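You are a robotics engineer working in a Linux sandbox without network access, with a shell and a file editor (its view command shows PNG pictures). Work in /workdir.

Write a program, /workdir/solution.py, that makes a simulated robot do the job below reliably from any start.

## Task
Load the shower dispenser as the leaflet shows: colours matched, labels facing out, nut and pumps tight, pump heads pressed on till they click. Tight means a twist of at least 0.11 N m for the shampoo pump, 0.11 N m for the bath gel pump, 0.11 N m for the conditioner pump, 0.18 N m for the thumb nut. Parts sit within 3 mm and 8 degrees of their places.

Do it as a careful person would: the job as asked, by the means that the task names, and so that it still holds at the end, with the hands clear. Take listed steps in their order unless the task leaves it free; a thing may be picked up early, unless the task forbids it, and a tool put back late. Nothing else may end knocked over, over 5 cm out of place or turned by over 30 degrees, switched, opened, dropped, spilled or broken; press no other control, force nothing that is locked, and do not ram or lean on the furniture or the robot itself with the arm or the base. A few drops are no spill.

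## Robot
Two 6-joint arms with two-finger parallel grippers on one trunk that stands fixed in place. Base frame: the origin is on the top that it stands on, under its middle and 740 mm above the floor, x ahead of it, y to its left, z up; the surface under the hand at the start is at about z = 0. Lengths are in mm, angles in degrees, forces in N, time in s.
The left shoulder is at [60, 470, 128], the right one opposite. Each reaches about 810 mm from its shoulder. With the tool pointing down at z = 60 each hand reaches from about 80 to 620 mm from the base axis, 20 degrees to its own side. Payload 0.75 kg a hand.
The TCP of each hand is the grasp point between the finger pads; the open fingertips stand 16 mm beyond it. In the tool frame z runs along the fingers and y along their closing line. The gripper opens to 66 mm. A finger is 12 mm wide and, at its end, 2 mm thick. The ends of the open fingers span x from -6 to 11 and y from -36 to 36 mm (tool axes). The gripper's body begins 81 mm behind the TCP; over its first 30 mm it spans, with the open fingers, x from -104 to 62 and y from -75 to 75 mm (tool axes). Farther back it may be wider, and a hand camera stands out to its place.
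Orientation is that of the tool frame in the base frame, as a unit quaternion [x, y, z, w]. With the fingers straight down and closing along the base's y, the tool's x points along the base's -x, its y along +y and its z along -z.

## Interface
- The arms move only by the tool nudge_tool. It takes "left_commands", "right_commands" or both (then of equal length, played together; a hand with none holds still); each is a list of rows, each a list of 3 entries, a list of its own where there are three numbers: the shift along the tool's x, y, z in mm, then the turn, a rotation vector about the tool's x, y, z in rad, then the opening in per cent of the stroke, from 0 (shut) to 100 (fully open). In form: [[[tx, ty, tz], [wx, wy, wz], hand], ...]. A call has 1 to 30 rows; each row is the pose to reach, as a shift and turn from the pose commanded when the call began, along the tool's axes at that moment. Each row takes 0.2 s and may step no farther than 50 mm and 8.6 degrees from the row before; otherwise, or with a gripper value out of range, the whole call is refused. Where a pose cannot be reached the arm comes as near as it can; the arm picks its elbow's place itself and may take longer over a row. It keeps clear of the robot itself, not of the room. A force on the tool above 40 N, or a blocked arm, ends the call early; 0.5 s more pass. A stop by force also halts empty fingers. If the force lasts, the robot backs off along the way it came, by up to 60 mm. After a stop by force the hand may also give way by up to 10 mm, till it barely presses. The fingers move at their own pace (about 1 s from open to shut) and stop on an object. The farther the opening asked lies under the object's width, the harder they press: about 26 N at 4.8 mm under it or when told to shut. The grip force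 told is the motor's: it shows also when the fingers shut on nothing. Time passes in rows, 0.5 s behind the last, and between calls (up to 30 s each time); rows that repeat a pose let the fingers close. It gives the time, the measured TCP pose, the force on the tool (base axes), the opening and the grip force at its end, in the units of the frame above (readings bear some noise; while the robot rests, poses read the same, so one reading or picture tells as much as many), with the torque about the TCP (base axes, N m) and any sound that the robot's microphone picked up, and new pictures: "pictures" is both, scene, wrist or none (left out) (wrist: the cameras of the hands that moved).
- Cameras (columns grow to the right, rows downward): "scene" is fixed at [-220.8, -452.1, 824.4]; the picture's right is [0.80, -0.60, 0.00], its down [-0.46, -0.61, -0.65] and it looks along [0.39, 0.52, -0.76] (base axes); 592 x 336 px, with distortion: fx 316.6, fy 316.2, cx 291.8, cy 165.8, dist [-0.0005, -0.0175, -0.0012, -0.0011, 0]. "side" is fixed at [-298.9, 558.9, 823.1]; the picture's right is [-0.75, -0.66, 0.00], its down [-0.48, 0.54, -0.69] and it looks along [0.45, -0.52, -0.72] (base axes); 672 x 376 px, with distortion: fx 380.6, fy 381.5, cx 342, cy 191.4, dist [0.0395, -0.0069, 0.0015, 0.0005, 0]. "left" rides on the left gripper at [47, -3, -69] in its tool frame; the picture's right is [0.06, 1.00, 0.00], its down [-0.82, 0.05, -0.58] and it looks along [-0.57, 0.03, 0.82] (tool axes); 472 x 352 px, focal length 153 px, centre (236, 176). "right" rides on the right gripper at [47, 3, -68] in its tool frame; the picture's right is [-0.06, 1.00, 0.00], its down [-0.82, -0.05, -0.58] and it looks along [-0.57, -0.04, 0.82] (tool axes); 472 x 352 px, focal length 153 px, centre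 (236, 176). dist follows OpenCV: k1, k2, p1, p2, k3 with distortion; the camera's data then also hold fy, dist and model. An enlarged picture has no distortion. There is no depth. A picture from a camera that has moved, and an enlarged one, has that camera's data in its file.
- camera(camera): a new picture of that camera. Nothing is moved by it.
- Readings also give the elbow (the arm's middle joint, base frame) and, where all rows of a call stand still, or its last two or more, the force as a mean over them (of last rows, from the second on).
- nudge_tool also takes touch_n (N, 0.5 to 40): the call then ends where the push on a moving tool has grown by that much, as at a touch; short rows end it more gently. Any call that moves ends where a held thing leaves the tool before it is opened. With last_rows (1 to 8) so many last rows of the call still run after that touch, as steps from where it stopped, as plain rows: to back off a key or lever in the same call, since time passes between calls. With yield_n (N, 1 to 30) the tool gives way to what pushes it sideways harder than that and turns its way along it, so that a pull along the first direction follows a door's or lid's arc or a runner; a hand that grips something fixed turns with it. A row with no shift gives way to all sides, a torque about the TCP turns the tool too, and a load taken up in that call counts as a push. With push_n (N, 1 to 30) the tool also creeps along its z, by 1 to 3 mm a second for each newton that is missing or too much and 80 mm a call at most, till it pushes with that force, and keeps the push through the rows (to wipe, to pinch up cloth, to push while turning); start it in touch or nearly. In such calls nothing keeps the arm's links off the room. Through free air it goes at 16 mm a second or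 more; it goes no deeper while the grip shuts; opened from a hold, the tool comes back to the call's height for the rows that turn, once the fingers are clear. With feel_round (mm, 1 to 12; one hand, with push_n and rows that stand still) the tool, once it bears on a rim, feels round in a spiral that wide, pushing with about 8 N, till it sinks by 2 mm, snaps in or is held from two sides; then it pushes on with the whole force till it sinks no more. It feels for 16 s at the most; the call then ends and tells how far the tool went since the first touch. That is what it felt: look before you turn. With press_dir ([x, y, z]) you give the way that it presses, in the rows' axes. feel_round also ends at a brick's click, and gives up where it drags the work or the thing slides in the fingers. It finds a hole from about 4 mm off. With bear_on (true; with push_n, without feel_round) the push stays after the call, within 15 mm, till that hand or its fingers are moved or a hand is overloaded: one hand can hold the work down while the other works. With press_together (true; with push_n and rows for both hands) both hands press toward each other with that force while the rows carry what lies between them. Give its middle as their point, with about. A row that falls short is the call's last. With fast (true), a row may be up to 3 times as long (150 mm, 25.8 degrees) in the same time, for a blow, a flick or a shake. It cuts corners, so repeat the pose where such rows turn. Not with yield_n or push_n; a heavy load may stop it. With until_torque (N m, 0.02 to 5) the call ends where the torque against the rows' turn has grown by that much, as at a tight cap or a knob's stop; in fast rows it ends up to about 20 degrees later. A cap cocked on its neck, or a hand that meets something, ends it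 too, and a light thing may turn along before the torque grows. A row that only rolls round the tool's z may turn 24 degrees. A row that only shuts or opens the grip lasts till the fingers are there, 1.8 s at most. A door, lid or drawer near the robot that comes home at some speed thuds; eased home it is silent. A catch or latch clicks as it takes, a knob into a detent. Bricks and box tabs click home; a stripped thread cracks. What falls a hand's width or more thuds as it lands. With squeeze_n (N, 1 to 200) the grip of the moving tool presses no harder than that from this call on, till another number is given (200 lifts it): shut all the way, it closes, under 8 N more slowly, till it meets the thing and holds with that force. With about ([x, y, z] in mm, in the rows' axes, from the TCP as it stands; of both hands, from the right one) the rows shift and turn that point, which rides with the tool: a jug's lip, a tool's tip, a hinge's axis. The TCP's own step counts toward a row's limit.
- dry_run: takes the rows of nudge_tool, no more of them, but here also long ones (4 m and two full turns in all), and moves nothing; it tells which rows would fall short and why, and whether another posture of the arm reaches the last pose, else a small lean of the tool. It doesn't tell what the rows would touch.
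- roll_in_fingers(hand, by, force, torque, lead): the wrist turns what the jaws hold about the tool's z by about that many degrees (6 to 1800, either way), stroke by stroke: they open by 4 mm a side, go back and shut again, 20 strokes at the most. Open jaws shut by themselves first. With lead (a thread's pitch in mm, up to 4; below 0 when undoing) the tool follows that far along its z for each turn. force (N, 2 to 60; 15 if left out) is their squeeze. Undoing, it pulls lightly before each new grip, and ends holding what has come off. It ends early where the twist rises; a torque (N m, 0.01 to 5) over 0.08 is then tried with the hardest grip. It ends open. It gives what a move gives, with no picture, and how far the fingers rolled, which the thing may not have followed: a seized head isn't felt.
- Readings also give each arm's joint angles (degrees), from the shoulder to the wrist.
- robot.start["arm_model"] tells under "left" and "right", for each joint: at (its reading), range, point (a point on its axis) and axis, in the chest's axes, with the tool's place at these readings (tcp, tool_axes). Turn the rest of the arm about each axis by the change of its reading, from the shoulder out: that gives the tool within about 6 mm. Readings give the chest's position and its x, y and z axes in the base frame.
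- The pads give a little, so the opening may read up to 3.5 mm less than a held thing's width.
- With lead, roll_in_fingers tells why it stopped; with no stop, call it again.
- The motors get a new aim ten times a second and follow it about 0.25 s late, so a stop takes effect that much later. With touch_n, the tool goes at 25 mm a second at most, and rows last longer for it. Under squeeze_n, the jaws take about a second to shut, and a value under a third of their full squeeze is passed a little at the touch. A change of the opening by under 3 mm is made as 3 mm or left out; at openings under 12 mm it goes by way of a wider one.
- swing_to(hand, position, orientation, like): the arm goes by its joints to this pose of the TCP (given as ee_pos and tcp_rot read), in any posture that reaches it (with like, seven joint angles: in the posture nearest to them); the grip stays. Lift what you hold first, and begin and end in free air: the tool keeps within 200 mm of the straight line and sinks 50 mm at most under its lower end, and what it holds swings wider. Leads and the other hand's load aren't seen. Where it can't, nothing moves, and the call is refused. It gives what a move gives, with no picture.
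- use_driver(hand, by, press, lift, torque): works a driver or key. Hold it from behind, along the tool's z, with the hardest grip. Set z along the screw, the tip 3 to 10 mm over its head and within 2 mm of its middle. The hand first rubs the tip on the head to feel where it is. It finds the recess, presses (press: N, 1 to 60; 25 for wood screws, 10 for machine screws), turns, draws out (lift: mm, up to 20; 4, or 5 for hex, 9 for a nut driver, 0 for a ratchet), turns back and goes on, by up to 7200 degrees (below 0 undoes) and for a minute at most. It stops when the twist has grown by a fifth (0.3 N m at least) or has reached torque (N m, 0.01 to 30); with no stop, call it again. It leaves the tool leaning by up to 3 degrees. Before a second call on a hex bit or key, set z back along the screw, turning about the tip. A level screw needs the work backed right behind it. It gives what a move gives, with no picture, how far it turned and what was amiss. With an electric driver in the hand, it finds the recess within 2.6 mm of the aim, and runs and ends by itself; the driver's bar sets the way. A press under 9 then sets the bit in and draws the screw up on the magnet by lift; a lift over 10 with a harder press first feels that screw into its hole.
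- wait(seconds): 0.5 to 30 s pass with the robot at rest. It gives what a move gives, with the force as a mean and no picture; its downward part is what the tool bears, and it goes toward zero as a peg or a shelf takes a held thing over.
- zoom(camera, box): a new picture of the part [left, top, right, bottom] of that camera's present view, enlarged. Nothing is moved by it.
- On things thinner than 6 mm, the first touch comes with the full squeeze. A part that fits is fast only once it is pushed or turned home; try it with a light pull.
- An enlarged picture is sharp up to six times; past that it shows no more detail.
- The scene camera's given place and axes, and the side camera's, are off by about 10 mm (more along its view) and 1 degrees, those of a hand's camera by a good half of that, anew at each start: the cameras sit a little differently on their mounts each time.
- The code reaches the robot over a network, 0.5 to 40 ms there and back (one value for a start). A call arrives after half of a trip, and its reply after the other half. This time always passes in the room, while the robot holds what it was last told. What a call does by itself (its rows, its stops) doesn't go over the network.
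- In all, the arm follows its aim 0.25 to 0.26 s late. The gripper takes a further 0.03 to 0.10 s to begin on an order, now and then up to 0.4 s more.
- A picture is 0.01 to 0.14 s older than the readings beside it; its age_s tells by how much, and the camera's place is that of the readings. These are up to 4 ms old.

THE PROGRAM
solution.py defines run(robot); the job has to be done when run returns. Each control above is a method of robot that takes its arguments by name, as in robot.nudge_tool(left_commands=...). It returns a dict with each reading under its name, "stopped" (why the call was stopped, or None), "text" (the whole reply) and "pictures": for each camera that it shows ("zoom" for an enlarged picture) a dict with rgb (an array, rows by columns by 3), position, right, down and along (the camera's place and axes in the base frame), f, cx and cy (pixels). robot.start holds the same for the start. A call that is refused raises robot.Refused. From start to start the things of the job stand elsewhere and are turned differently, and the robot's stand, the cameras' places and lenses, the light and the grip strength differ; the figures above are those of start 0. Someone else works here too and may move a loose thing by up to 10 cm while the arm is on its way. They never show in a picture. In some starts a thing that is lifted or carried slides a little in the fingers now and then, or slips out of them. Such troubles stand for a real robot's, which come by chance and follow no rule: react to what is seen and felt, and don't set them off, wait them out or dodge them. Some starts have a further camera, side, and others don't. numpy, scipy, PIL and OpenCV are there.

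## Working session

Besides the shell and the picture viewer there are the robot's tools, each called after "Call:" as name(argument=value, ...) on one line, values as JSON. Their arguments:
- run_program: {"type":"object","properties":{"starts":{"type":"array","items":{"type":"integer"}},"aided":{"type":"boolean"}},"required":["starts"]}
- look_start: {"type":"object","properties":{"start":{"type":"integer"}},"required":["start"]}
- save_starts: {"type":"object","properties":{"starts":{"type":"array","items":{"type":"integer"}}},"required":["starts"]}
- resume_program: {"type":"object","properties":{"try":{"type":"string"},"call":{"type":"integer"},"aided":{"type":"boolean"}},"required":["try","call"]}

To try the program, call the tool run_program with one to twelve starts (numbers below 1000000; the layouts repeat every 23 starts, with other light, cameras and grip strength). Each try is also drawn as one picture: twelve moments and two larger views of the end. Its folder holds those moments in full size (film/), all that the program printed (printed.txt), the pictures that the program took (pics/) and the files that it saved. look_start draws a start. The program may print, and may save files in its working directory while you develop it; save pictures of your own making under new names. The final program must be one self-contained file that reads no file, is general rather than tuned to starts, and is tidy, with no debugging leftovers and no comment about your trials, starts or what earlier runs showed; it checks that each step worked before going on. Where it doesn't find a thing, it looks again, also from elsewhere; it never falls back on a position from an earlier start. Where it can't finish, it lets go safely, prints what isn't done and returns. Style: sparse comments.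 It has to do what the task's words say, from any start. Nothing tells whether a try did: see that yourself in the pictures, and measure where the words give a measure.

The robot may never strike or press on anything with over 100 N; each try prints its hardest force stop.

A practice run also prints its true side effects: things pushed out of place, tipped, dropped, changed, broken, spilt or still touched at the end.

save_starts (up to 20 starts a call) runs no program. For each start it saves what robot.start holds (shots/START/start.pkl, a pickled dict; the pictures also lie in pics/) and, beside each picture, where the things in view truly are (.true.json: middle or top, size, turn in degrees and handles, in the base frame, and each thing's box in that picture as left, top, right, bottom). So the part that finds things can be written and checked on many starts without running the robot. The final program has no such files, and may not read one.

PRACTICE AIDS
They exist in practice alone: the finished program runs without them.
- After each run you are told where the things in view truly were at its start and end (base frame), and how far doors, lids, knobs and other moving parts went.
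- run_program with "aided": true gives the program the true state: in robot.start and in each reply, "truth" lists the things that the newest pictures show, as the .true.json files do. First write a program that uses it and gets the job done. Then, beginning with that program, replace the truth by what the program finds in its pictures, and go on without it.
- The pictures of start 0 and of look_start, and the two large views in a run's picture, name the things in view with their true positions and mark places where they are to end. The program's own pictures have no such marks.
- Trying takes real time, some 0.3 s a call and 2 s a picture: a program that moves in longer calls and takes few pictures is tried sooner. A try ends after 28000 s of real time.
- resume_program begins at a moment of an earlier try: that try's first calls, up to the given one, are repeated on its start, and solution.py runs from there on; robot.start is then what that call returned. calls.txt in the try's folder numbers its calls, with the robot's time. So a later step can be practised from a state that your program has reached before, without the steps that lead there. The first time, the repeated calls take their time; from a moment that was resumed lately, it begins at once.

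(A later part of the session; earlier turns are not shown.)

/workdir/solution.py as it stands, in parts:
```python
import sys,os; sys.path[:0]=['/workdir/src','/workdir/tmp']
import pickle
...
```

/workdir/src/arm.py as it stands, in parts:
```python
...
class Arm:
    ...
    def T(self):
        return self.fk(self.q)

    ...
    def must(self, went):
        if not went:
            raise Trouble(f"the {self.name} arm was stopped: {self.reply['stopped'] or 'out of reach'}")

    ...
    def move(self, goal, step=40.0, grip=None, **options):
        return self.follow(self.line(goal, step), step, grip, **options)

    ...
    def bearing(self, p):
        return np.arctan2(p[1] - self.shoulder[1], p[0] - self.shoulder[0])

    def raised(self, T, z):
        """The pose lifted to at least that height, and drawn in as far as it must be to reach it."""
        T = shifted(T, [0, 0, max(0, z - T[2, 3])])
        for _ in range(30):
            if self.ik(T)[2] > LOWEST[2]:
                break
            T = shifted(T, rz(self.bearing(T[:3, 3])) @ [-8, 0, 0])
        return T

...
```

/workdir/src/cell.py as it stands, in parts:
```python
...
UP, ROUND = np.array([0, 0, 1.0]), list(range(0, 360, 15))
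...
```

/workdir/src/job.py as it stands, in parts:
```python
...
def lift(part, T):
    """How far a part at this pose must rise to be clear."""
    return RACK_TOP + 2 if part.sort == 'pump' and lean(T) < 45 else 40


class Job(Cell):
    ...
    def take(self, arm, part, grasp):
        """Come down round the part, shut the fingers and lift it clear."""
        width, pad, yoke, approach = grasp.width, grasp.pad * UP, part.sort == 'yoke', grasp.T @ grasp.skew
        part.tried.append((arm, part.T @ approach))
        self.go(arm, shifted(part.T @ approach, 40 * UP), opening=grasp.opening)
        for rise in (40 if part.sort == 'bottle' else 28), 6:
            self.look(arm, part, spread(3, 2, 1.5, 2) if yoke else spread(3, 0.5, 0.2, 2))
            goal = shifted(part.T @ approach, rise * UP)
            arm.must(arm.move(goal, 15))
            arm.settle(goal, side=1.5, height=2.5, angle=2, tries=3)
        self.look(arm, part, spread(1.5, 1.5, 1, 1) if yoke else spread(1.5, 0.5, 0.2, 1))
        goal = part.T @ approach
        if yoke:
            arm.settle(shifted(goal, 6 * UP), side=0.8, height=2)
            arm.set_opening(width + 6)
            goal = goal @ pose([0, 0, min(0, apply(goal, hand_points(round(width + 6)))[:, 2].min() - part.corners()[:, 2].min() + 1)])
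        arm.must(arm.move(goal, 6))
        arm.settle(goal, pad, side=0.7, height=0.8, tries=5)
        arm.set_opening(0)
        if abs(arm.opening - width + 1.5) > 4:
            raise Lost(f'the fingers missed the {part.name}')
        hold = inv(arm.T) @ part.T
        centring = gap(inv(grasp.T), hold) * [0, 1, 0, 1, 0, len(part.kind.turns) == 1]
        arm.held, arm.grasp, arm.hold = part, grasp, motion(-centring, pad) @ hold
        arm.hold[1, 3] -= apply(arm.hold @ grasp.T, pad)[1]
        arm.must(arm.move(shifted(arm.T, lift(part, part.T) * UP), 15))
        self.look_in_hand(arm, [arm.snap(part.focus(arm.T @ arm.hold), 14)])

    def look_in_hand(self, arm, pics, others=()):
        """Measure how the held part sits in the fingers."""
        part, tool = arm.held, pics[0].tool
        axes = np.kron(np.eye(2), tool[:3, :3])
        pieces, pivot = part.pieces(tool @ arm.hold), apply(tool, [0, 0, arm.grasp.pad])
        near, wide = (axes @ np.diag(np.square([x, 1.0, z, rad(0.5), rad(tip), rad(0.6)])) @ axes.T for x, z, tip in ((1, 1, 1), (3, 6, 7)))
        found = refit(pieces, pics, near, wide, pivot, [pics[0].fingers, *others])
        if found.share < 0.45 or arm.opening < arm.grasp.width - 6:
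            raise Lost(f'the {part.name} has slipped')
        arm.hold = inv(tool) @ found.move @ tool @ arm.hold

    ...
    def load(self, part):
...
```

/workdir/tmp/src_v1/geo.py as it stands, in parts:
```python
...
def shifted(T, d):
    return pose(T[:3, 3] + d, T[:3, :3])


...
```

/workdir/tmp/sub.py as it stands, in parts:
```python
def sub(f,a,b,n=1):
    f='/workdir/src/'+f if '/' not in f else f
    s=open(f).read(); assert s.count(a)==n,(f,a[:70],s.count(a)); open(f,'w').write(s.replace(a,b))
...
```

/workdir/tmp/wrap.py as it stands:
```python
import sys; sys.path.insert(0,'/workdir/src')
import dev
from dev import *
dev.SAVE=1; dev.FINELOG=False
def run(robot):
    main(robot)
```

Call:
run_program(starts=[4], aided=true)

```text
start 4: the program ran to its end; ended at 28 s after 580 calls; force stops 0; side effects: none; picture: runs/035_start4/film.png
truly, at the start (base frame, mm): square shampoo bottle middle [302.0, 197.0, 63.0], turned -95.0 degrees; square bath gel bottle middle [179.0, 120.0, 63.0], turned -82.0 degrees; square conditioner bottle middle [215.0, 323.0, 63.0], turned -94.0 degrees; locking yoke middle [63.0, 221.0, 17.0], turned -64.0 degrees; thumb nut middle [60.0, -104.0, 8.0], turned -63.0 degrees; shampoo pump middle [220.0, -382.0, 79.0], turned -90.0 degrees; bath gel pump middle [220.0, -258.0, 79.0], turned -90.0 degrees; conditioner pump middle [220.0, -320.0, 79.0], turned -90.0 degrees; shampoo pump head middle [91.0, -293.0, 11.0], turned -69.0 degrees; bath gel pump head middle [5.0, -343.0, 11.0], turned -61.0 degrees; conditioner pump head middle [125.0, -193.0, 11.0], turned -118.0 degrees; leaflet middle [457.0, -84.0, 133.0], turned -75.0 degrees
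truly, at the end (base frame, mm): square shampoo bottle middle [302.0, 197.0, 63.0], turned -95.0 degrees; square bath gel bottle middle [179.0, 120.0, 63.0], turned -82.0 degrees; square conditioner bottle middle [215.0, 323.0, 63.0], turned -94.0 degrees; locking yoke middle [63.0, 221.0, 17.0], turned -64.0 degrees; thumb nut middle [60.0, -104.0, 8.0], turned -63.0 degrees; shampoo pump middle [220.0, -382.0, 79.0], turned -90.0 degrees; bath gel pump middle [220.0, -258.0, 79.0], turned -90.0 degrees; conditioner pump middle [220.0, -320.0, 79.0], turned -90.0 degrees; shampoo pump head middle [91.0, -293.0, 11.0], turned -69.0 degrees; bath gel pump head middle [5.0, -343.0, 11.0], turned -61.0 degrees; conditioner pump head middle [125.0, -193.0, 11.0], turned -118.0 degrees; leaflet middle [457.0, -84.0, 133.0], turned -75.0 degrees
```

```bash
cd /workdir; python - <<'EOF'
import pickle,itertools
out=pickle.load(open('runs/035_start4/out.pkl','rb'))
for s,g in itertools.groupby(out,lambda o:o[0]):
    g=list(g); print(s,len(g),'ok',sum(o[-1] for o in g),'foot ok',sorted(round(o[7]) for o in g if o[-1])[:3],'barred',sorted(round(o[7]) for o in g if not o[-1])[-3:])
    print('   ',' '.join('#%d:%.0f(w%.0f y%d t%d r%d p%d f%.0f)'%(i,*o[1:8]) for i,o in enumerate(g) if o[-1])[:420])
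EOF
```

```text
(1, 0) 48 ok 6 foot ok [-4, 6, 11] barred [3, 8, 12]
    #4:9(w25 y-138 t19 r20 p9 f11) #5:10(w25 y-138 t26 r20 p9 f16) #8:11(w25 y-150 t10 r20 p9 f6) #14:13(w25 y-150 t19 r20 p9 f21) #20:14(w25 y-138 t10 r20 p9 f-4) #46:26(w25 y150 t10 r20 p9 f15)
(1, -7) 48 ok 6 foot ok [-4, 6, 11] barred [3, 8, 12]
    #4:9(w25 y-138 t19 r20 p9 f11) #5:10(w25 y-138 t26 r20 p9 f16) #8:11(w25 y-150 t10 r20 p9 f6) #14:13(w25 y-150 t19 r20 p9 f21) #20:14(w25 y-138 t10 r20 p9 f-4) #46:26(w25 y150 t10 r20 p9 f15)
(2, 0) 60 ok 37 foot ok [-1, 0, 1] barred [6, 6, 9]
    #0:3(w47 y-102 t26 r0 p8 f11) #1:4(w47 y-102 t26 r0 p12 f13) #2:4(w47 y-102 t32 r0 p8 f11) #3:5(w47 y-102 t32 r0 p12 f13) #4:5(w47 y-102 t19 r0 p8 f2) #5:6(w47 y-90 t26 r0 p8 f5) #6:6(w47 y-90 t26 r0 p12 f7) #7:6(w47 y-90 t19 r0 p8 f1) #8:6(w47 y-102 t19 r0 p12 f4) #9:7(w47 y-90 t19 r0 p12 f3) #10:7(w47 y-90 t32 r0 p8 f5) #11:7(w47 y-90 t32 r0 p12 f8) #12:7(w47 y-90 t26 r-14 p8 f10) #13:7(w47 y-90 t19 r-14 p8 f7) #14
(2, -7) 60 ok 5 foot ok [2, 4, 4] barred [13, 13, 13]
    #4:5(w47 y-102 t19 r0 p8 f2) #8:6(w47 y-102 t19 r0 p12 f4) #48:11(w25 y-42 t10 r-20 p9 f4) #56:12(w25 y-42 t19 r-20 p9 f5) #58:12(w25 y-138 t19 r20 p9 f10)
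(4, 0) 60 ok 41 foot ok [2, 2, 3] barred [15, 15, 17]
    #0:1(w47 y-90 t19 r0 p8 f18) #1:1(w47 y-102 t19 r0 p8 f18) #2:1(w47 y-78 t19 r0 p8 f17) #3:1(w25 y-138 t19 r0 p9 f17) #7:2(w47 y-90 t26 r0 p8 f24) #8:2(w47 y-102 t26 r0 p8 f24) #9:2(w47 y-78 t26 r0 p8 f18) #10:2(w25 y-138 t26 r0 p9 f18) #11:2(w25 y-150 t26 r0 p9 f15) #12:2(w25 y-150 t26 r0 p7 f14) #14:3(w47 y-90 t19 r0 p12 f20) #15:3(w47 y-102 t19 r0 p12 f20) #16:3(w47 y-78 t19 r0 p12 f19) #17:3(w47 y-90 t32 r0 p8 f2
(4, -7) 60 ok 33 foot ok [2, 2, 11] barred [17, 18, 19]
    #0:1(w47 y-90 t19 r0 p8 f18) #1:1(w47 y-102 t19 r0 p8 f18) #2:1(w47 y-78 t19 r0 p8 f17) #7:2(w47 y-90 t26 r0 p8 f24) #8:2(w47 y-102 t26 r0 p8 f24) #9:2(w47 y-78 t26 r0 p8 f18) #14:3(w47 y-90 t19 r0 p12 f20) #15:3(w47 y-102 t19 r0 p12 f20) #16:3(w47 y-78 t19 r0 p12 f19) #17:3(w47 y-90 t32 r0 p8 f24) #18:3(w47 y-102 t32 r0 p8 f23) #19:3(w47 y-78 t32 r0 p8 f18) #21:3(w47 y-90 t26 r0 p12 f27) #22:3(w47 y-102 t26 r0 p12 f
(14, 0) 60 ok 44 foot ok [0, 2, 2] barred [7, 7, 8]
    #0:3(w47 y-102 t26 r0 p8 f12) #1:4(w47 y-102 t26 r0 p12 f15) #2:4(w47 y-102 t32 r0 p8 f12) #3:4(w47 y-90 t26 r0 p8 f8) #4:4(w47 y-102 t32 r0 p12 f15) #5:5(w47 y-102 t19 r0 p8 f4) #6:5(w47 y-90 t26 r0 p12 f10) #7:5(w47 y-90 t19 r0 p8 f3) #8:5(w47 y-90 t32 r0 p8 f8) #9:6(w47 y-102 t19 r0 p12 f6) #10:6(w47 y-90 t32 r0 p12 f10) #11:6(w47 y-90 t19 r0 p12 f5) #13:7(w47 y-90 t26 r-14 p8 f13) #15:7(w47 y-102 t26 r14 p8 f10) 
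(14, -7) 60 ok 11 foot ok [4, 5, 6] barred [13, 13, 13]
    #1:4(w47 y-102 t26 r0 p12 f15) #4:4(w47 y-102 t32 r0 p12 f15) #5:5(w47 y-102 t19 r0 p8 f4) #9:6(w47 y-102 t19 r0 p12 f6) #20:8(w47 y-102 t26 r14 p12 f12) #21:8(w47 y-102 t19 r14 p8 f5) #23:8(w47 y-90 t26 r-14 p12 f15) #27:8(w47 y-102 t19 r14 p12 f7) #30:9(w47 y-90 t19 r-14 p12 f9) #33:9(w47 y-90 t32 r-14 p12 f15) #58:11(w25 y-42 t19 r-20 p9 f6)
(22, 0) 60 ok 28 foot ok [-1, 0, 1] barred [6, 6, 7]
    #0:5(w47 y-102 t26 r0 p8 f7) #1:5(w47 y-102 t26 r0 p12 f10) #2:6(w47 y-102 t32 r0 p8 f7) #3:6(w47 y-102 t19 r0 p8 f0) #4:6(w47 y-102 t32 r0 p12 f10) #5:7(w47 y-102 t19 r0 p12 f2) #6:7(w47 y-102 t26 r-14 p8 f9) #8:8(w25 y-138 t19 r12 p9 f8) #12:8(w47 y-102 t26 r-14 p12 f11) #13:8(w47 y-102 t19 r-14 p8 f3) #14:8(w47 y-90 t19 r-14 p12 f7) #16:8(w47 y-102 t32 r-14 p8 f8) #19:9(w47 y-90 t26 r-14 p12 f8) #20:9(w25 y-138 t1
(22, -7) 60 ok 4 foot ok [3, 11, 11] barred [10, 11, 11]
    #22:9(w25 y-138 t19 r20 p9 f11) #27:10(w25 y-138 t26 r20 p9 f12) #50:11(w25 y42 t20 r-20 p9 f11) #52:11(w25 y-42 t10 r-20 p9 f3)
```

```bash
cd /workdir; cat > tmp/e4.py <<'EOF'
import sys; sys.path.insert(0,'/workdir/tmp')
from sub import *
sub('arm.py','''    def raised(self, T, z):''','''    def above(self, T, rise):
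        """The pose lifted; close to the arm's foot it also has to move outward."""
        outward = 0.3 * (norm(T[:2, 3] - self.shoulder[:2]) < 150)
        return shifted(T, rise * rz(self.bearing(T[:3, 3])) @ [outward, 0, 1])

    def raised(self, T, z):''')
sub('job.py',"shifted(part.T @ approach, 40 * UP)","arm.above(part.T @ approach, 40)")
sub('job.py',"shifted(part.T @ approach, rise * UP)","arm.above(part.T @ approach, rise)")
sub('job.py',"arm.must(arm.move(shifted(arm.T, lift(part, part.T) * UP), 15))","arm.must(arm.move(arm.above(arm.T, lift(part, part.T)), 15))")
sub('job.py',"""near, wide = (axes @ np.diag(np.square([x, 1.0, z, rad(0.5), rad(tip), rad(0.6)])) @ axes.T for x, z, tip in ((1, 1, 1), (3, 6, 7)))""",
 """near, wide = (axes @ np.diag(np.square([x, 1, z, *rad(turns)])) @ axes.T for x, z, turns in ((1, 1, (0.5, 1, 0.6)), (3, 6, (2, 7, 4))))""")
EOF
python tmp/e4.py; cp tmp/wrap.py solution.py; (python tmp/t_plan.py 1 2 4 10 > tmp/o1.txt & python tmp/t_plan.py 14 22 3 > tmp/o2.txt; wait); cat tmp/o1.txt tmp/o2.txt; rm -f runs/02[2-8]_*/ck_*.pkl; du -sh runs
```

```text
1 Pb:l19/3 Ob:l0/4 Gb:l0/0 By:l0/4 Bn:r0/5 Gp:r10/11 Op:r0/9 Pp:r0/9 Gh:r10/2 Oh:r0/7 Ph:r0/1 22s
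2 Pb:l19/3 Ob:l0/4 Gb:l0/0 By:l0/4 Bn:r0/5 Gp:r10/11 Op:r0/9 Pp:r0/9 Gh:r0/1 relay[ 100. -240.] Oh:r0/1 Ph:r10/2 41s
4 Pb:l19/3 Ob:l0/4 Gb:l0/0 By:l0/4 Bn:r10/6 Gp:r10/11 Op:r0/9 Pp:r0/9 Gh:r0/1 Oh:r19/3 Ph:r10/2 26s
10 Pb:r0/0 Ob:r10/7 Gb:r0/0 By:r0/5 Bn:l0/5 Gp:l27/19 Op:l19/14 Pp:l0/9 Gh:r10/2 Oh:l10/3 Ph:l0/1 26s
14 relay[100. 120.] Pb:r10/1 Ob:l0/4 Gb:l0/0 By:l0/4 Bn:r10/6 Gp:r10/11 Op:r0/9 Pp:r0/9 Gh:r10/2 relay[ 100. -240.] Oh:r0/1 Ph:r0/1 40s
22 Pb:l0/1 Ob:l0/4 Gb:l0/0 By:l0/4 Bn:r19/8 Gp:r19/14 Op:r0/10 Pp:r0/9 Gh:r10/1 relay[  60. -120.] Oh:r0/1 Ph:r0/1 35s
3 Pb:l19/2 Ob:l0/4 Gb:l0/0 By:l0/4 Bn:r0/5 Gp:r10/11 Op:r0/9 Pp:r0/9 Gh:r26/6 Oh:r10/2 Ph:r10/2 21s
7.6G	runs
```

Call:
run_program(starts=[1,2,4,7,9,14,22,10], aided=true)

```text
start 1: the program ran to its end; ended at 1242 s after 1408 calls; force stops 8, the hardest at 54 N; side effects: none; picture: runs/036_start1/film.png
truly, at the start (base frame, mm): square shampoo bottle middle [191.0, 221.0, 63.0], turned -109.0 degrees; square bath gel bottle middle [259.0, 119.0, 63.0], turned -99.0 degrees; square conditioner bottle middle [303.0, 280.0, 63.0], turned -105.0 degrees; locking yoke middle [53.0, 175.0, 17.0], turned -95.0 degrees; thumb nut middle [27.0, -285.0, 8.0], turned -60.0 degrees; shampoo pump middle [220.0, -382.0, 79.0], turned -90.0 degrees; bath gel pump middle [220.0, -258.0, 79.0], turned -90.0 degrees; conditioner pump middle [220.0, -320.0, 79.0], turned -90.0 degrees; shampoo pump head middle [136.0, -288.0, 11.0], turned -71.0 degrees; bath gel pump head middle [138.0, -361.0, 11.0], turned -57.0 degrees; conditioner pump head middle [-4.0, -159.0, 11.0], turned -117.0 degrees
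truly, at the end (base frame, mm): square shampoo bottle middle [160.0, 10.0, 71.0], turned -91.0 degrees; square bath gel bottle middle [160.0, -49.0, 71.0], turned -90.0 degrees; square conditioner bottle middle [161.0, -109.0, 71.0], turned -91.0 degrees; locking yoke middle [183.0, -49.0, 116.0], turned -89.0 degrees; thumb nut middle [212.0, -50.0, 126.0], turned -108.0 degrees; shampoo pump middle [160.0, 10.0, 86.0], turned -30.0 degrees; bath gel pump middle [160.0, -49.0, 85.0], turned -128.0 degrees; conditioner pump middle [161.0, -109.0, 85.0], turned -131.0 degrees; shampoo pump head middle [149.0, 10.0, 153.0], turned -90.0 degrees; bath gel pump head middle [139.0, -354.0, 11.0], turned -65.0 degrees; conditioner pump head middle [-4.0, -159.0, 11.0], turned -117.0 degrees; leaflet middle [456.0, -58.0, 133.0], turned -82.0 degrees
the right arm was stopped: stopped in row 1 (right hand): the held thing left the tool; the commanded pose is now the measured one; trying again
the shampoo pump is not tight; trying again
the shampoo pump is not tight; trying again
the right arm was stopped: out of reach; trying again
the right arm was stopped: stopped in row 3 (right hand): the force on the tool passed its limit at 40 N (the readings are from after the stop); the commanded pose is now the measured one; trying again
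the right arm was stopped: stopped in row 3 (right hand): the force on the tool passed its limit at 54 N (the readings are from after the stop); the commanded pose is now the measured one; trying again
the right arm was stopped: stopped in row 3 (right hand): the force on the tool passed its limit at 40 N (the readings are from after the stop); the commanded pose is now the measured one; trying again
the right arm was stopped: out of reach; trying again
the right arm was stopped: out of reach; trying again
the right arm was stopped: out of reach; trying again
the right arm was stopped: out of reach; trying again
: r=f(self,*a,**k)
           ~^^^^^^^^^^^^^
  File "/workdir/src/job.py", line 470, in do
    raise Trouble(f'the {part.name} could not be fitted')
arm.Trouble: the bath gel head could not be fitted
 real 1652 in calls 1460 18:21:47

start 2: the program ran to its end; ended at 974 s after 1079 calls; force stops 1, the hardest at 40 N; side effects: none; picture: runs/036_start2/film.png
truly, at the start (base frame, mm): square shampoo bottle middle [246.0, 212.0, 63.0], turned -74.0 degrees; square bath gel bottle middle [287.0, -3.0, 63.0], turned -66.0 degrees; square conditioner bottle middle [166.0, 327.0, 63.0], turned -100.0 degrees; locking yoke middle [5.0, 183.0, 13.0], turned -99.0 degrees; thumb nut middle [-4.0, -245.0, 8.0], turned -60.0 degrees; shampoo pump middle [220.0, -382.0, 79.0], turned -90.0 degrees; bath gel pump middle [220.0, -258.0, 79.0], turned -90.0 degrees; conditioner pump middle [220.0, -320.0, 79.0], turned -90.0 degrees; shampoo pump head middle [9.0, -192.0, 11.0], turned -96.0 degrees; bath gel pump head middle [91.0, -352.0, 11.0], turned -92.0 degrees; conditioner pump head middle [-10.0, -108.0, 11.0], turned -88.0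 degrees
truly, at the end (base frame, mm): square shampoo bottle middle [160.0, 10.0, 71.0], turned -91.0 degrees; square bath gel bottle middle [160.0, -50.0, 71.0], turned -92.0 degrees; square conditioner bottle middle [159.0, -109.0, 71.0], turned -90.0 degrees; locking yoke middle [182.0, -49.0, 116.0], turned -89.0 degrees; thumb nut middle [212.0, -50.0, 126.0], turned -44.0 degrees; shampoo pump middle [160.0, 10.0, 85.0], turned -125.0 degrees; bath gel pump middle [160.0, -50.0, 85.0], turned -143.0 degrees; conditioner pump middle [159.0, -109.0, 85.0], turned -130.0 degrees; shampoo pump head middle [149.0, 10.0, 152.0], turned -90.0 degrees; bath gel pump head middle [149.0, -50.0, 152.0], turned -90.0 degrees; conditioner pump head middle [149.0, -109.0, 152.0], turned -90.0 degrees
the nut is not where it was; trying again
ok real 1337 in calls 1132 18:21:22

start 4: the program ran to its end; ended at 1351 s after 1846 calls; force stops 3, the hardest at 43 N; side effects: none; picture: runs/036_start4/film.png
truly, at the start (base frame, mm): square shampoo bottle middle [302.0, 197.0, 63.0], turned -95.0 degrees; square bath gel bottle middle [179.0, 120.0, 63.0], turned -82.0 degrees; square conditioner bottle middle [215.0, 323.0, 63.0], turned -94.0 degrees; locking yoke middle [63.0, 221.0, 17.0], turned -64.0 degrees; thumb nut middle [60.0, -104.0, 8.0], turned -63.0 degrees; shampoo pump middle [220.0, -382.0, 79.0], turned -90.0 degrees; bath gel pump middle [220.0, -258.0, 79.0], turned -90.0 degrees; conditioner pump middle [220.0, -320.0, 79.0], turned -90.0 degrees; shampoo pump head middle [91.0, -293.0, 11.0], turned -69.0 degrees; bath gel pump head middle [5.0, -343.0, 11.0], turned -61.0 degrees; conditioner pump head middle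 [125.0, -193.0, 11.0], turned -118.0 degrees; leaflet middle [457.0, -84.0, 133.0], turned -75.0 degrees
truly, at the end (base frame, mm): square shampoo bottle middle [160.0, 10.0, 71.0], turned -92.0 degrees; square bath gel bottle middle [160.0, -50.0, 71.0], turned -93.0 degrees; square conditioner bottle middle [160.0, -110.0, 71.0], turned -93.0 degrees; locking yoke middle [182.0, -49.0, 116.0], turned -89.0 degrees; thumb nut middle [212.0, -50.0, 126.0], turned 113.0 degrees; shampoo pump middle [160.0, 10.0, 85.0], turned -119.0 degrees; bath gel pump middle [160.0, -50.0, 85.0], turned -79.0 degrees; conditioner pump middle [160.0, -110.0, 86.0], turned -5.0 degrees; shampoo pump head middle [149.0, 10.0, 152.0], turned -90.0 degrees; bath gel pump head middle [8.0, -353.0, 11.0], turned -62.0 degrees; conditioner pump head middle [125.0, -193.0, 11.0], turned -118.0 degrees
the bath gel pump is not tight; trying again
the right arm was stopped: out of reach; trying again
the right arm was stopped: out of reach; trying again
the right arm was stopped: out of reach; trying again
the right arm was stopped: out of reach; trying again
the right arm was stopped: out of reach; trying again
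the right arm was stopped: out of reach; trying again
the right arm was stopped: out of reach; trying again
the right arm was stopped: out of reach; trying again
: r=f(self,*a,**k)
           ~^^^^^^^^^^^^^
  File "/workdir/src/job.py", line 470, in do
    raise Trouble(f'the {part.name} could not be fitted')
arm.Trouble: the bath gel head could not be fitted
 real 1925 in calls 1693 18:21:47

start 7: the program ran to its end; ended at 1372 s after 2248 calls; force stops 0; side effects: none; picture: runs/036_start7/film.png
truly, at the start (base frame, mm): square shampoo bottle middle [182.0, 196.0, 63.0], turned -72.0 degrees; square bath gel bottle middle [111.0, 126.0, 63.0], turned -88.0 degrees; square conditioner bottle middle [262.0, 213.0, 63.0], turned -81.0 degrees; locking yoke middle [-6.0, 184.0, 11.0], turned -94.0 degrees; thumb nut middle [4.0, -117.0, 8.0], turned -92.0 degrees; shampoo pump middle [220.0, -382.0, 79.0], turned -90.0 degrees; bath gel pump middle [220.0, -258.0, 79.0], turned -90.0 degrees; conditioner pump middle [220.0, -320.0, 79.0], turned -90.0 degrees; shampoo pump head middle [38.0, -187.0, 11.0], turned -95.0 degrees; bath gel pump head middle [12.0, -285.0, 11.0], turned -95.0 degrees; conditioner pump head middle [46.0, -235.0, 11.0], turned -97.0 degrees
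truly, at the end (base frame, mm): square shampoo bottle middle [160.0, 10.0, 71.0], turned -90.0 degrees; square bath gel bottle middle [161.0, -49.0, 71.0], turned -90.0 degrees; square conditioner bottle middle [160.0, -110.0, 71.0], turned -90.0 degrees; locking yoke middle [79.0, 157.0, 14.0], turned -90.0 degrees; thumb nut middle [4.0, -117.0, 8.0], turned -92.0 degrees; shampoo pump middle [220.0, -382.0, 79.0], turned -90.0 degrees; bath gel pump middle [220.0, -258.0, 79.0], turned -90.0 degrees; conditioner pump middle [220.0, -320.0, 79.0], turned -90.0 degrees; shampoo pump head middle [38.0, -187.0, 11.0], turned -95.0 degrees; bath gel pump head middle [12.0, -285.0, 11.0], turned -95.0 degrees; conditioner pump head middle [46.0, -235.0, 11.0], turned -97.0 degrees; leaflet middle [453.0, 48.0, 133.0], turned -99.0 degrees
the bath gel bottle does not go in; trying again
the label of the shampoo bottle does not face out; trying again
the label of the shampoo bottle does not face out; trying again
the label of the shampoo bottle does not face out; trying again
the shampoo bottle is not on its seat; trying again
the label of the shampoo bottle does not face out; trying again
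the label of the shampoo bottle does not face out; trying again
the yoke is not where it was; trying again
no hand can bring the yoke to its place; trying again
the left arm was stopped: out of reach; trying again
no hand can bring the yoke to its place; trying again
no hand can bring the yoke to its place; trying again
no hand can bring the yoke to its place; trying again
no hand can bring the yoke to its place; trying again
no hand can bring the yoke to its place; trying again
g
    try: r=f(self,*a,**k)
           ~^^^^^^^^^^^^^
  File "/workdir/src/job.py", line 470, in do
    raise Trouble(f'the {part.name} could not be fitted')
arm.Trouble: the yoke could not be fitted
 real 1616 in calls 1389 18:21:23

start 9: the program ran to its end; ended at 929 s after 994 calls; force stops 0; side effects: none; picture: runs/036_start9/film.png
truly, at the start (base frame, mm): square shampoo bottle middle [244.0, 281.0, 63.0], turned -104.0 degrees; square bath gel bottle middle [271.0, 191.0, 63.0], turned -98.0 degrees; square conditioner bottle middle [176.0, 387.0, 63.0], turned -57.0 degrees; locking yoke middle [106.0, 265.0, 13.0], turned -89.0 degrees; thumb nut middle [23.0, -94.0, 8.0], turned -68.0 degrees; shampoo pump middle [220.0, -332.0, 79.0], turned -90.0 degrees; bath gel pump middle [220.0, -208.0, 79.0], turned -90.0 degrees; conditioner pump middle [220.0, -270.0, 79.0], turned -90.0 degrees; shampoo pump head middle [74.0, -260.0, 11.0], turned -83.0 degrees; bath gel pump head middle [-27.0, -329.0, 11.0], turned -89.0 degrees; conditioner pump head middle [23.0, -151.0, 11.0], turned -81.0 degrees; leaflet middle [429.0, 1.0, 133.0], turned -95.0 degrees
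truly, at the end (base frame, mm): square shampoo bottle middle [160.0, 59.0, 71.0], turned -91.0 degrees; square bath gel bottle middle [160.0, 0.0, 71.0], turned -92.0 degrees; square conditioner bottle middle [160.0, -60.0, 71.0], turned -92.0 degrees; locking yoke middle [183.0, 1.0, 116.0], turned -90.0 degrees; thumb nut middle [212.0, 0.0, 126.0], turned 29.0 degrees; shampoo pump middle [160.0, 59.0, 85.0], turned -149.0 degrees; bath gel pump middle [160.0, 0.0, 85.0], turned -87.0 degrees; conditioner pump middle [160.0, -60.0, 85.0], turned -124.0 degrees; shampoo pump head middle [150.0, 59.0, 152.0], turned -90.0 degrees; bath gel pump head middle [149.0, 0.0, 152.0], turned -90.0 degrees; conditioner pump head middle [149.0, -60.0, 152.0], turned -90.0 degrees
ok real 1259 in calls 1075 18:21:26

start 14: the program ran to its end; ended at 1039 s after 1193 calls; force stops 0; side effects: none; picture: runs/036_start14/film.png
truly, at the start (base frame, mm): square shampoo bottle middle [160.0, 238.0, 63.0], turned -100.0 degrees; square bath gel bottle middle [214.0, 164.0, 63.0], turned -113.0 degrees; square conditioner bottle middle [70.0, 331.0, 63.0], turned -89.0 degrees; locking yoke middle [60.0, 182.0, 17.0], turned -91.0 degrees; thumb nut middle [80.0, -158.0, 8.0], turned -61.0 degrees; shampoo pump middle [220.0, -382.0, 79.0], turned -90.0 degrees; bath gel pump middle [220.0, -258.0, 79.0], turned -90.0 degrees; conditioner pump middle [220.0, -320.0, 79.0], turned -90.0 degrees; shampoo pump head middle [10.0, -322.0, 11.0], turned -118.0 degrees; bath gel pump head middle [90.0, -350.0, 11.0], turned -94.0 degrees; conditioner pump head middle [-1.0, -120.0, 11.0], turned -102.0 degrees; leaflet middle [433.0, -107.0, 133.0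], turned -75.0 degrees
truly, at the end (base frame, mm): square shampoo bottle middle [160.0, 10.0, 71.0], turned -90.0 degrees; square bath gel bottle middle [160.0, -50.0, 71.0], turned -92.0 degrees; square conditioner bottle middle [160.0, -110.0, 71.0], turned -92.0 degrees; locking yoke middle [181.0, -50.0, 116.0], turned -90.0 degrees; thumb nut middle [212.0, -50.0, 126.0], turned 6.0 degrees; shampoo pump middle [160.0, 10.0, 85.0], turned -115.0 degrees; bath gel pump middle [160.0, -50.0, 85.0], turned -138.0 degrees; conditioner pump middle [160.0, -110.0, 85.0], turned -64.0 degrees; shampoo pump head middle [149.0, 10.0, 152.0], turned -90.0 degrees; bath gel pump head middle [149.0, -50.0, 152.0], turned -90.0 degrees; conditioner pump head middle [149.0, -110.0, 152.0], turned -90.0 degrees; leaflet middle [433.0, -107.0, 133.0], turned -75.0 degrees
ok real 1435 in calls 1247 18:21:44

start 22: the program ran to its end; ended at 1081 s after 1223 calls; force stops 0; side effects: none; picture: runs/036_start22/film.png
truly, at the start (base frame, mm): square shampoo bottle middle [149.0, 283.0, 63.0], turned -77.0 degrees; square bath gel bottle middle [201.0, 202.0, 63.0], turned -103.0 degrees; square conditioner bottle middle [252.0, 396.0, 63.0], turned -86.0 degrees; locking yoke middle [17.0, 247.0, 19.0], turned -71.0 degrees; thumb nut middle [159.0, -148.0, 8.0], turned -103.0 degrees; shampoo pump middle [220.0, -332.0, 79.0], turned -90.0 degrees; bath gel pump middle [220.0, -208.0, 79.0], turned -90.0 degrees; conditioner pump middle [220.0, -270.0, 79.0], turned -90.0 degrees; shampoo pump head middle [66.0, -126.0, 11.0], turned -54.0 degrees; bath gel pump head middle [86.0, -352.0, 11.0], turned -84.0 degrees; conditioner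 pump head middle [66.0, -220.0, 11.0], turned -68.0 degrees; leaflet middle [443.0, 12.0, 133.0], turned -109.0 degrees
truly, at the end (base frame, mm): square shampoo bottle middle [160.0, 60.0, 71.0], turned -88.0 degrees; square bath gel bottle middle [160.0, 0.0, 71.0], turned -92.0 degrees; square conditioner bottle middle [160.0, -59.0, 71.0], turned -90.0 degrees; locking yoke middle [181.0, 1.0, 116.0], turned -90.0 degrees; thumb nut middle [212.0, 0.0, 126.0], turned 23.0 degrees; shampoo pump middle [160.0, 60.0, 85.0], turned -113.0 degrees; bath gel pump middle [160.0, 0.0, 85.0], turned -156.0 degrees; conditioner pump middle [160.0, -59.0, 85.0], turned -152.0 degrees; shampoo pump head middle [149.0, 60.0, 152.0], turned -91.0 degrees; bath gel pump head middle [149.0, 0.0, 152.0], turned -90.0 degrees; conditioner pump head middle [149.0, -59.0, 152.0], turned -90.0 degrees
the shampoo pump is not tight; trying again
ok real 1686 in calls 1500 18:21:45

start 10: the program ran to its end; ended at 521 s after 515 calls; force stops 4, the hardest at 40 N; side effects: none; picture: runs/036_start10/film.png
truly, at the start (base frame, mm): square shampoo bottle middle [98.0, -320.0, 63.0], turned 116.0 degrees; square bath gel bottle middle [-29.0, -128.0, 63.0], turned 75.0 degrees; square conditioner bottle middle [-5.0, -273.0, 63.0], turned 124.0 degrees; locking yoke middle [231.0, -340.0, 17.0], turned 82.0 degrees; thumb nut middle [318.0, 40.0, 8.0], turned 126.0 degrees; shampoo pump middle [80.0, 282.0, 79.0], turned 90.0 degrees; bath gel pump middle [80.0, 158.0, 79.0], turned 90.0 degrees; conditioner pump middle [80.0, 220.0, 79.0], turned 90.0 degrees; shampoo pump head middle [246.0, 96.0, 11.0], turned 82.0 degrees; bath gel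 pump head middle [167.0, 251.0, 11.0], turned 88.0 degrees; conditioner pump head middle [204.0, 152.0, 11.0], turned 84.0 degrees
truly, at the end (base frame, mm): square shampoo bottle middle [140.0, -111.0, 71.0], turned 90.0 degrees; square bath gel bottle middle [140.0, -49.0, 71.0], turned 90.0 degrees; square conditioner bottle middle [140.0, 10.0, 71.0], turned 90.0 degrees; locking yoke middle [118.0, -50.0, 116.0], turned 90.0 degrees; thumb nut middle [88.0, -50.0, 126.0], turned 163.0 degrees; shampoo pump middle [292.0, -25.0, 11.0], turned 14.0 degrees; bath gel pump middle [80.0, 158.0, 79.0], turned 90.0 degrees; conditioner pump middle [80.0, 220.0, 79.0], turned 90.0 degrees; shampoo pump head middle [246.0, 96.0, 11.0], turned 82.0 degrees; bath gel pump head middle [167.0, 251.0, 11.0], turned 88.0 degrees; conditioner pump head middle [204.0, 152.0, 11.0], turned 84.0 degrees; leaflet middle [-217.0, -134.0, 133.0], turned 88.0 degrees
no hand can bring the shampoo pump to its place; trying again
the left arm was stopped: stopped in row 9 (left hand): the force on the tool passed its limit at 40 N (the readings are from after the stop); the commanded pose is now the measured one; trying again
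the shampoo pump is not where it was; trying again
the shampoo pump is not where it was; trying again
the right arm was stopped: stopped in row 13 (right hand): the arm was blocked (hand on something outside); the commanded pose is now the measured one; trying again
the right arm was stopped: stopped in row 7 (right hand): the force on the tool passed its limit at 40 N (the readings are from after the stop); the commanded pose is now the measured one; trying again
the right arm was stopped: stopped in row 2 (right hand): the force on the tool passed its limit at 40 N (the readings are from after the stop); the commanded pose is now the measured one; trying again
the right arm was stopped: stopped in row 2 (right hand): the force on the tool passed its limit at 40 N (the readings are from after the stop); the commanded pose is now the measured one; trying again
y: r=f(self,*a,**k)
           ~^^^^^^^^^^^^^
  File "/workdir/src/job.py", line 470, in do
    raise Trouble(f'the {part.name} could not be fitted')
arm.Trouble: the shampoo pump could not be fitted
 real 665 in calls 537 18:21:24
```

```bash
cd /workdir; cat tmp/lg.sh; grep -n "left the tool" runs/036_start*/log.txt | cut -c1-160; awk '/== done nut/,/== done shampoo pump/' runs/036_start1/log.txt | grep -v "fit#\|set_opening\|note bear\|< settle\|> regrip\|dry_run" | cut -c1-190 | head -120
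```

```text
#!/bin/bash
# usage: lg.sh RUN [from-pattern]
f=$(ls -d /workdir/runs/$1* | tail -1)/log.txt
if [ -n "$2" ]; then sed -n "/$2/,\$p" $f; else cat $f; fi | grep -v 'look_in_hand.* R ' | grep -v '  fine ' | sed 's/ sd \[.*//; s/   */ /g' | cut -c1-${W:-220}
runs/036_start1/log.txt:513: 572 528.6             ! nudge_tool stopped in row 1 (right hand): the held thing left the tool; the commanded pose is now the []
runs/036_start1/log.txt:514: 572 528.6   > recover shampoo pump the right arm was stopped: stopped in row 1 (right hand): the held thing left the tool; th
 421 386.6 == done nut
 421 386.6 == checkpoint nut_brass call 421
 421 386.6 > do shampoo pump
 421 386.6   > load shampoo pump
 421 386.6     > bring shampoo pump
 421 386.6       > inspect shampoo pump
 423 390.9         < go right T([ 266.6 -359.2  265.8] y-151 l180) q[ 28. -24. 106.   0.  97.  -1.]
 427 390.9       < plan_to_seat {11.4, right, {T([-0.  -0.8 19.8] y90 l170), 31, 9, T([0. 0. 0.] y0 l0)}, T([0. 0. 0.] y165 l0)}
 427 390.9       > take right shampoo pump {T([-0.  -0.8 19.8] y90 l170), 31, 9, T([0. 0. 0.] y0 l0)}
 429 395.1         < go right T([ 219.2 -381.5  171.7] y-147 l170) q[ 28. -41. 136.   1.  76.  -4.]
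 444 408.0       < go right T([161.6  11.1 273.1] y-105 l170) q[79. 23. 50. -1. 98.  4.]
 444 408.0       > line_up right (108, 24, 3) [0. 0. 0.]
 447 408.0         < home miss [0.7 -0.9 -134.6 | -0.3 -0.2 -0.1] hold T([ 4.2  0.1 18.6] y90 l170) op 29.8
 452 410.2         < home miss [-0.1 0.5 -121.1 | 0.4 -0.1 -0.1] hold T([ 4.2  0.1 18.6] y90 l170) op 29.8
 456 412.8         < home miss [0.3 0.7 -37.8 | 0.6 -0.3 0.3] hold T([ 4.3  0.1 18.6] y91 l170) op 29.8
 466 418.8         < home miss [0.1 0.4 -17.3 | -0.9 0.3 -0.0] hold T([ 4.4  0.1 18.5] y91 l170) op 29.8
 466 418.8       > slide_in right T([161.9  12.2 137.8] y-105 l170)
 467 420.5         note slide_in 11.85 11.83 tq -0.04 tw 0.03 F [-2.5, -12.0, -3.4] [161.0, 11.0, 97.0] [28.0, 166.0] 48.0 0
 468 421.2         note slide_in 8.1 9.44 tq 0.01 tw 0.02 F [0.5, 4.3, 10.6] [161.0, 11.0, 95.0] [25.0, 164.0] 48.0 0
 468 421.2       < slide_in True
 468 421.2     > let_go right 45
 471 424.5     > check right shampoo pump 9.6 2.2
 471 424.5       > measure right shampoo pump 9.6
 475 428.4         < go right T([138.7   8.6 253.3] y-180 l150) q[ 93.  26.  54. -30. 100.  87.]
 477 428.4         note measure 0.8 [ 0.23 -0.13 10.18] [ 0.15  0.39 -0.  ] tq 0.13 tw 0.04 F [-0.1, -7.2, -3.0] [161.0, 10.0, 95.0] [26.0, 164.0] 48.0 0
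 477 428.4     > tighten shampoo pump
 477 428.4       > screw shampoo pump
 479 433.0         < go right T([161.4  10.  193.5] y-102 l180) q[78. 28. 57. -0. 95.  0.]
 483 434.8         < go right T([161.4  10.  160.5] y-102 l180) q[78. 28. 65. -0. 89. -0.]
 492 440.4         > stroke right shampoo pump
 498 451.6           note stroke 1.0 299.43 tq 0.05 tw 0.09 F [1.1, 0.4, 2.7] [160.0, 10.0, 92.0] [23.0, 161.0] 111.0 0
 499 452.3         > stroke right shampoo pump
 505 462.9           note stroke 1.0 598.99 tq 0.06 tw 0.06 F [0.0, -5.3, 0.5] [160.0, 10.0, 90.0] [21.0, 159.0] 172.0 0
 506 463.6         > stroke right shampoo pump
 512 475.9           note stroke 1.0 898.29 tq 0.04 tw 0.07 F [0.9, 3.6, 3.8] [160.0, 10.0, 87.0] [18.0, 156.0] 233.0 0
 513 476.6         > stroke right shampoo pump
 519 485.5             ! nudge_tool stopped in row 5 (right hand): the torque grew by the amount asked; the commanded pose is  []
 519 485.5           note stroke 0.0 969.95 tq -0.07 tw -0.00 F [-1.9, -7.8, 0.6] [160.0, 10.0, 87.0] [18.0, 156.0] 172.0 0
 519 485.5         > holds right shampoo pump
 547 507.3         < holds False
 547 507.3         > stroke right shampoo pump
 553 513.1             ! nudge_tool stopped in row 2 (right hand): the torque grew by the amount asked; the commanded pose is  []
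 553 513.1           note stroke 0.0 1006.97 tq -0.04 tw -0.00 F [-0.3, -2.1, -6.2] [160.0, 10.0, 87.0] [17.0, 156.0] 163.0 0
 553 513.1         > holds right shampoo pump
 572 528.6             ! nudge_tool stopped in row 1 (right hand): the held thing left the tool; the commanded pose is now the []
 572 528.6   > recover shampoo pump the right arm was stopped: stopped in row 1 (right hand): the held thing left the tool; th
 574 531.1   > load shampoo pump
 574 531.1     > check right shampoo pump 1.2 2.2
 574 531.1       > measure right shampoo pump 1.2
 579 538.1         < go right T([138.7   8.6 244.9] y-180 l150) q[ 93.  25.  56. -30.  98.  87.]
 581 538.1         note measure 0.81 [-1.44  0.36  1.89] [ 0.06  0.32 -0.  ] tq 0.21 tw 0.05 F [0.3, 1.2, -4.6] [159.0, 11.0, 86.0] [17.0, 155.0] 139.0 0
 581 538.1     > tighten shampoo pump
 581 538.1       > screw shampoo pump
 583 542.7         < go right T([161.4  10.  185.1] y-102 l180) q[78. 28. 59.  0. 94. -0.]
 587 544.5         < go right T([161.4  10.  152.1] y-102 l180) q[78. 28. 65.  0. 87.  0.]
 596 550.3         > stroke right shampoo pump
 602 557.0             ! nudge_tool stopped in row 3 (right hand): the torque grew by the amount asked; the commanded pose is  []
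 602 557.0           note stroke 0.0 1032.56 tq -0.08 tw -0.00 F [0.4, -3.1, 0.0] [160.0, 10.0, 86.0] [17.0, 155.0] 139.0 0
 602 557.0         > holds right shampoo pump
 610 563.3         < holds True
 612 565.4       < screw (right, True)
 612 565.4       > measure right shampoo pump 1.0
 616 571.5         < go right T([138.7   8.6 244.7] y-180 l150) q[ 93.  25.  56. -30.  98.  88.]
 618 571.5         note measure 0.81 [-0.59 -0.13  1.84] [ 0.24  0.47 -0.  ] tq 0.18 tw -0.01 F [-0.1, 7.0, -1.2] [160.0, 10.0, 86.0] [17.0, 155.0] 135.0 0
 618 571.5   > recover shampoo pump the shampoo pump is not tight
 620 574.2   > load shampoo pump
 620 574.2     > check right shampoo pump 1.8 2.2
 620 574.2       > measure right shampoo pump 1.8
 624 576.2         < go right T([138.7   8.6 245.6] y-180 l150) q[ 93.  26.  56. -30.  99.  87.]
 626 576.2         note measure 0.82 [-0.41 -0.14  1.66] [0.08 0.25 0.  ] tq -0.13 tw 0.05 F [-1.7, 18.7, 5.5] [160.0, 10.0, 86.0] [17.0, 155.0] 135.0 0
 626 576.2     > tighten shampoo pump
 626 576.2       > screw shampoo pump
 628 580.7         < go right T([161.4  10.  185.7] y-102 l180) q[78. 28. 59.  0. 94.  0.]
 632 582.5         < go right T([161.4  10.  152.7] y-102 l180) q[78. 28. 66.  0. 87. -0.]
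 637 585.4         > stroke right shampoo pump
 643 591.9             ! nudge_tool stopped in row 2 (right hand): the torque grew by the amount asked; the commanded pose is  []
 643 591.9           note stroke 0.0 935.54 tq -0.04 tw -0.00 F [0.6, 2.5, -0.3] [160.0, 10.0, 86.0] [17.0, 155.0] 152.0 0
 643 591.9         > holds right shampoo pump
 672 614.5         < holds False
 672 614.5         > stroke right shampoo pump
 678 620.4             ! nudge_tool stopped in row 2 (right hand): the torque grew by the amount asked; the commanded pose is  []
 678 620.4           note stroke 0.0 974.44 tq -0.03 tw -0.00 F [1.4, 1.1, -8.3] [160.0, 10.0, 86.0] [17.0, 156.0] 134.0 1
 678 620.4         > holds right shampoo pump
 708 643.7         < holds False
 708 643.7         > stroke right shampoo pump
 714 649.7             ! nudge_tool stopped in row 3 (right hand): the torque grew by the amount asked; the commanded pose is  []
 714 649.7           note stroke 0.0 1017.09 tq -0.04 tw -0.00 F [-1.0, -2.3, -3.0] [160.0, 10.0, 86.0] [17.0, 155.0] 123.0 0
 714 649.7         > holds right shampoo pump
 737 667.5         < holds False
 737 667.5         > stroke right shampoo pump
 743 673.4             ! nudge_tool stopped in row 2 (right hand): the torque grew by the amount asked; the commanded pose is  []
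 743 673.4           note stroke 0.0 1054.74 tq -0.07 tw -0.00 F [-0.7, -1.3, -0.3] [160.0, 10.0, 86.0] [17.0, 155.0] 91.0 0
 743 673.4         > holds right shampoo pump
 751 680.3         < holds True
 753 682.4       < screw (right, True)
 753 682.4       > measure right shampoo pump 0.8
 757 688.4         < go right T([138.7   8.6 244.5] y-180 l150) q[ 92.  25.  56. -30.  98.  88.]
 759 688.4         note measure 0.8 [-0.32 -0.35  1.38] [0.25 0.47 0.  ] tq 0.19 tw 0.03 F [0.4, 5.2, -2.9] [160.0, 10.0, 86.0] [17.0, 155.0] 86.0 0
 759 688.4   > recover shampoo pump the shampoo pump is not tight
 761 691.3   > load shampoo pump
 761 691.3     > check right shampoo pump 1.4 2.2
 761 691.3       > measure right shampoo pump 1.4
 765 693.5         < go right T([138.7   8.6 245.1] y-180 l150) q[ 93.  25.  56. -30.  99.  87.]
 767 693.5         note measure 0.79 [-0.18 -0.38  1.23] [0.08 0.36 0.  ] tq -0.15 tw 0.06 F [-0.8, 14.2, 4.5] [160.0, 10.0, 86.0] [17.0, 155.0] 86.0 0
 767 693.5     > tighten shampoo pump
 767 693.5       > screw shampoo pump
 769 698.1         < go right T([161.4  10.  185.3] y-102 l180) q[78. 28. 59.  0. 93. -0.]
 773 700.0         < go right T([161.4  10.  152.3] y-102 l180) q[78. 28. 65.  0. 87.  0.]
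 782 705.8         > stroke right shampoo pump
 788 711.8             ! nudge_tool stopped in row 2 (right hand): the torque grew by the amount asked; the commanded pose is  []
 788 711.8           note stroke 0.0 989.85 tq -0.05 tw -0.00 F [1.0, 1.5, -8.7] [160.0, 10.0, 86.0] [17.0, 155.0] 103.0 0
 788 711.8         > holds right shampoo pump
 817 734.5         < holds False
 817 734.5         > stroke right shampoo pump
 823 740.4             ! nudge_tool stopped in row 2 (right hand): the torque grew by the amount asked; the commanded pose is  []
 823 740.4           note stroke 0.0 1029.86 tq -0.06 tw -0.00 F [-0.4, -2.0, -4.4] [160.0, 10.0, 86.0] [17.0, 155.0] 88.0 0
 823 740.4         > holds right shampoo pump
 852 763.3         < holds False
 852 763.3         > stroke right shampoo pump
 858 769.4             ! nudge_tool stopped in row 1 (right hand): the torque grew by the amount asked; the commanded pose is  []
```

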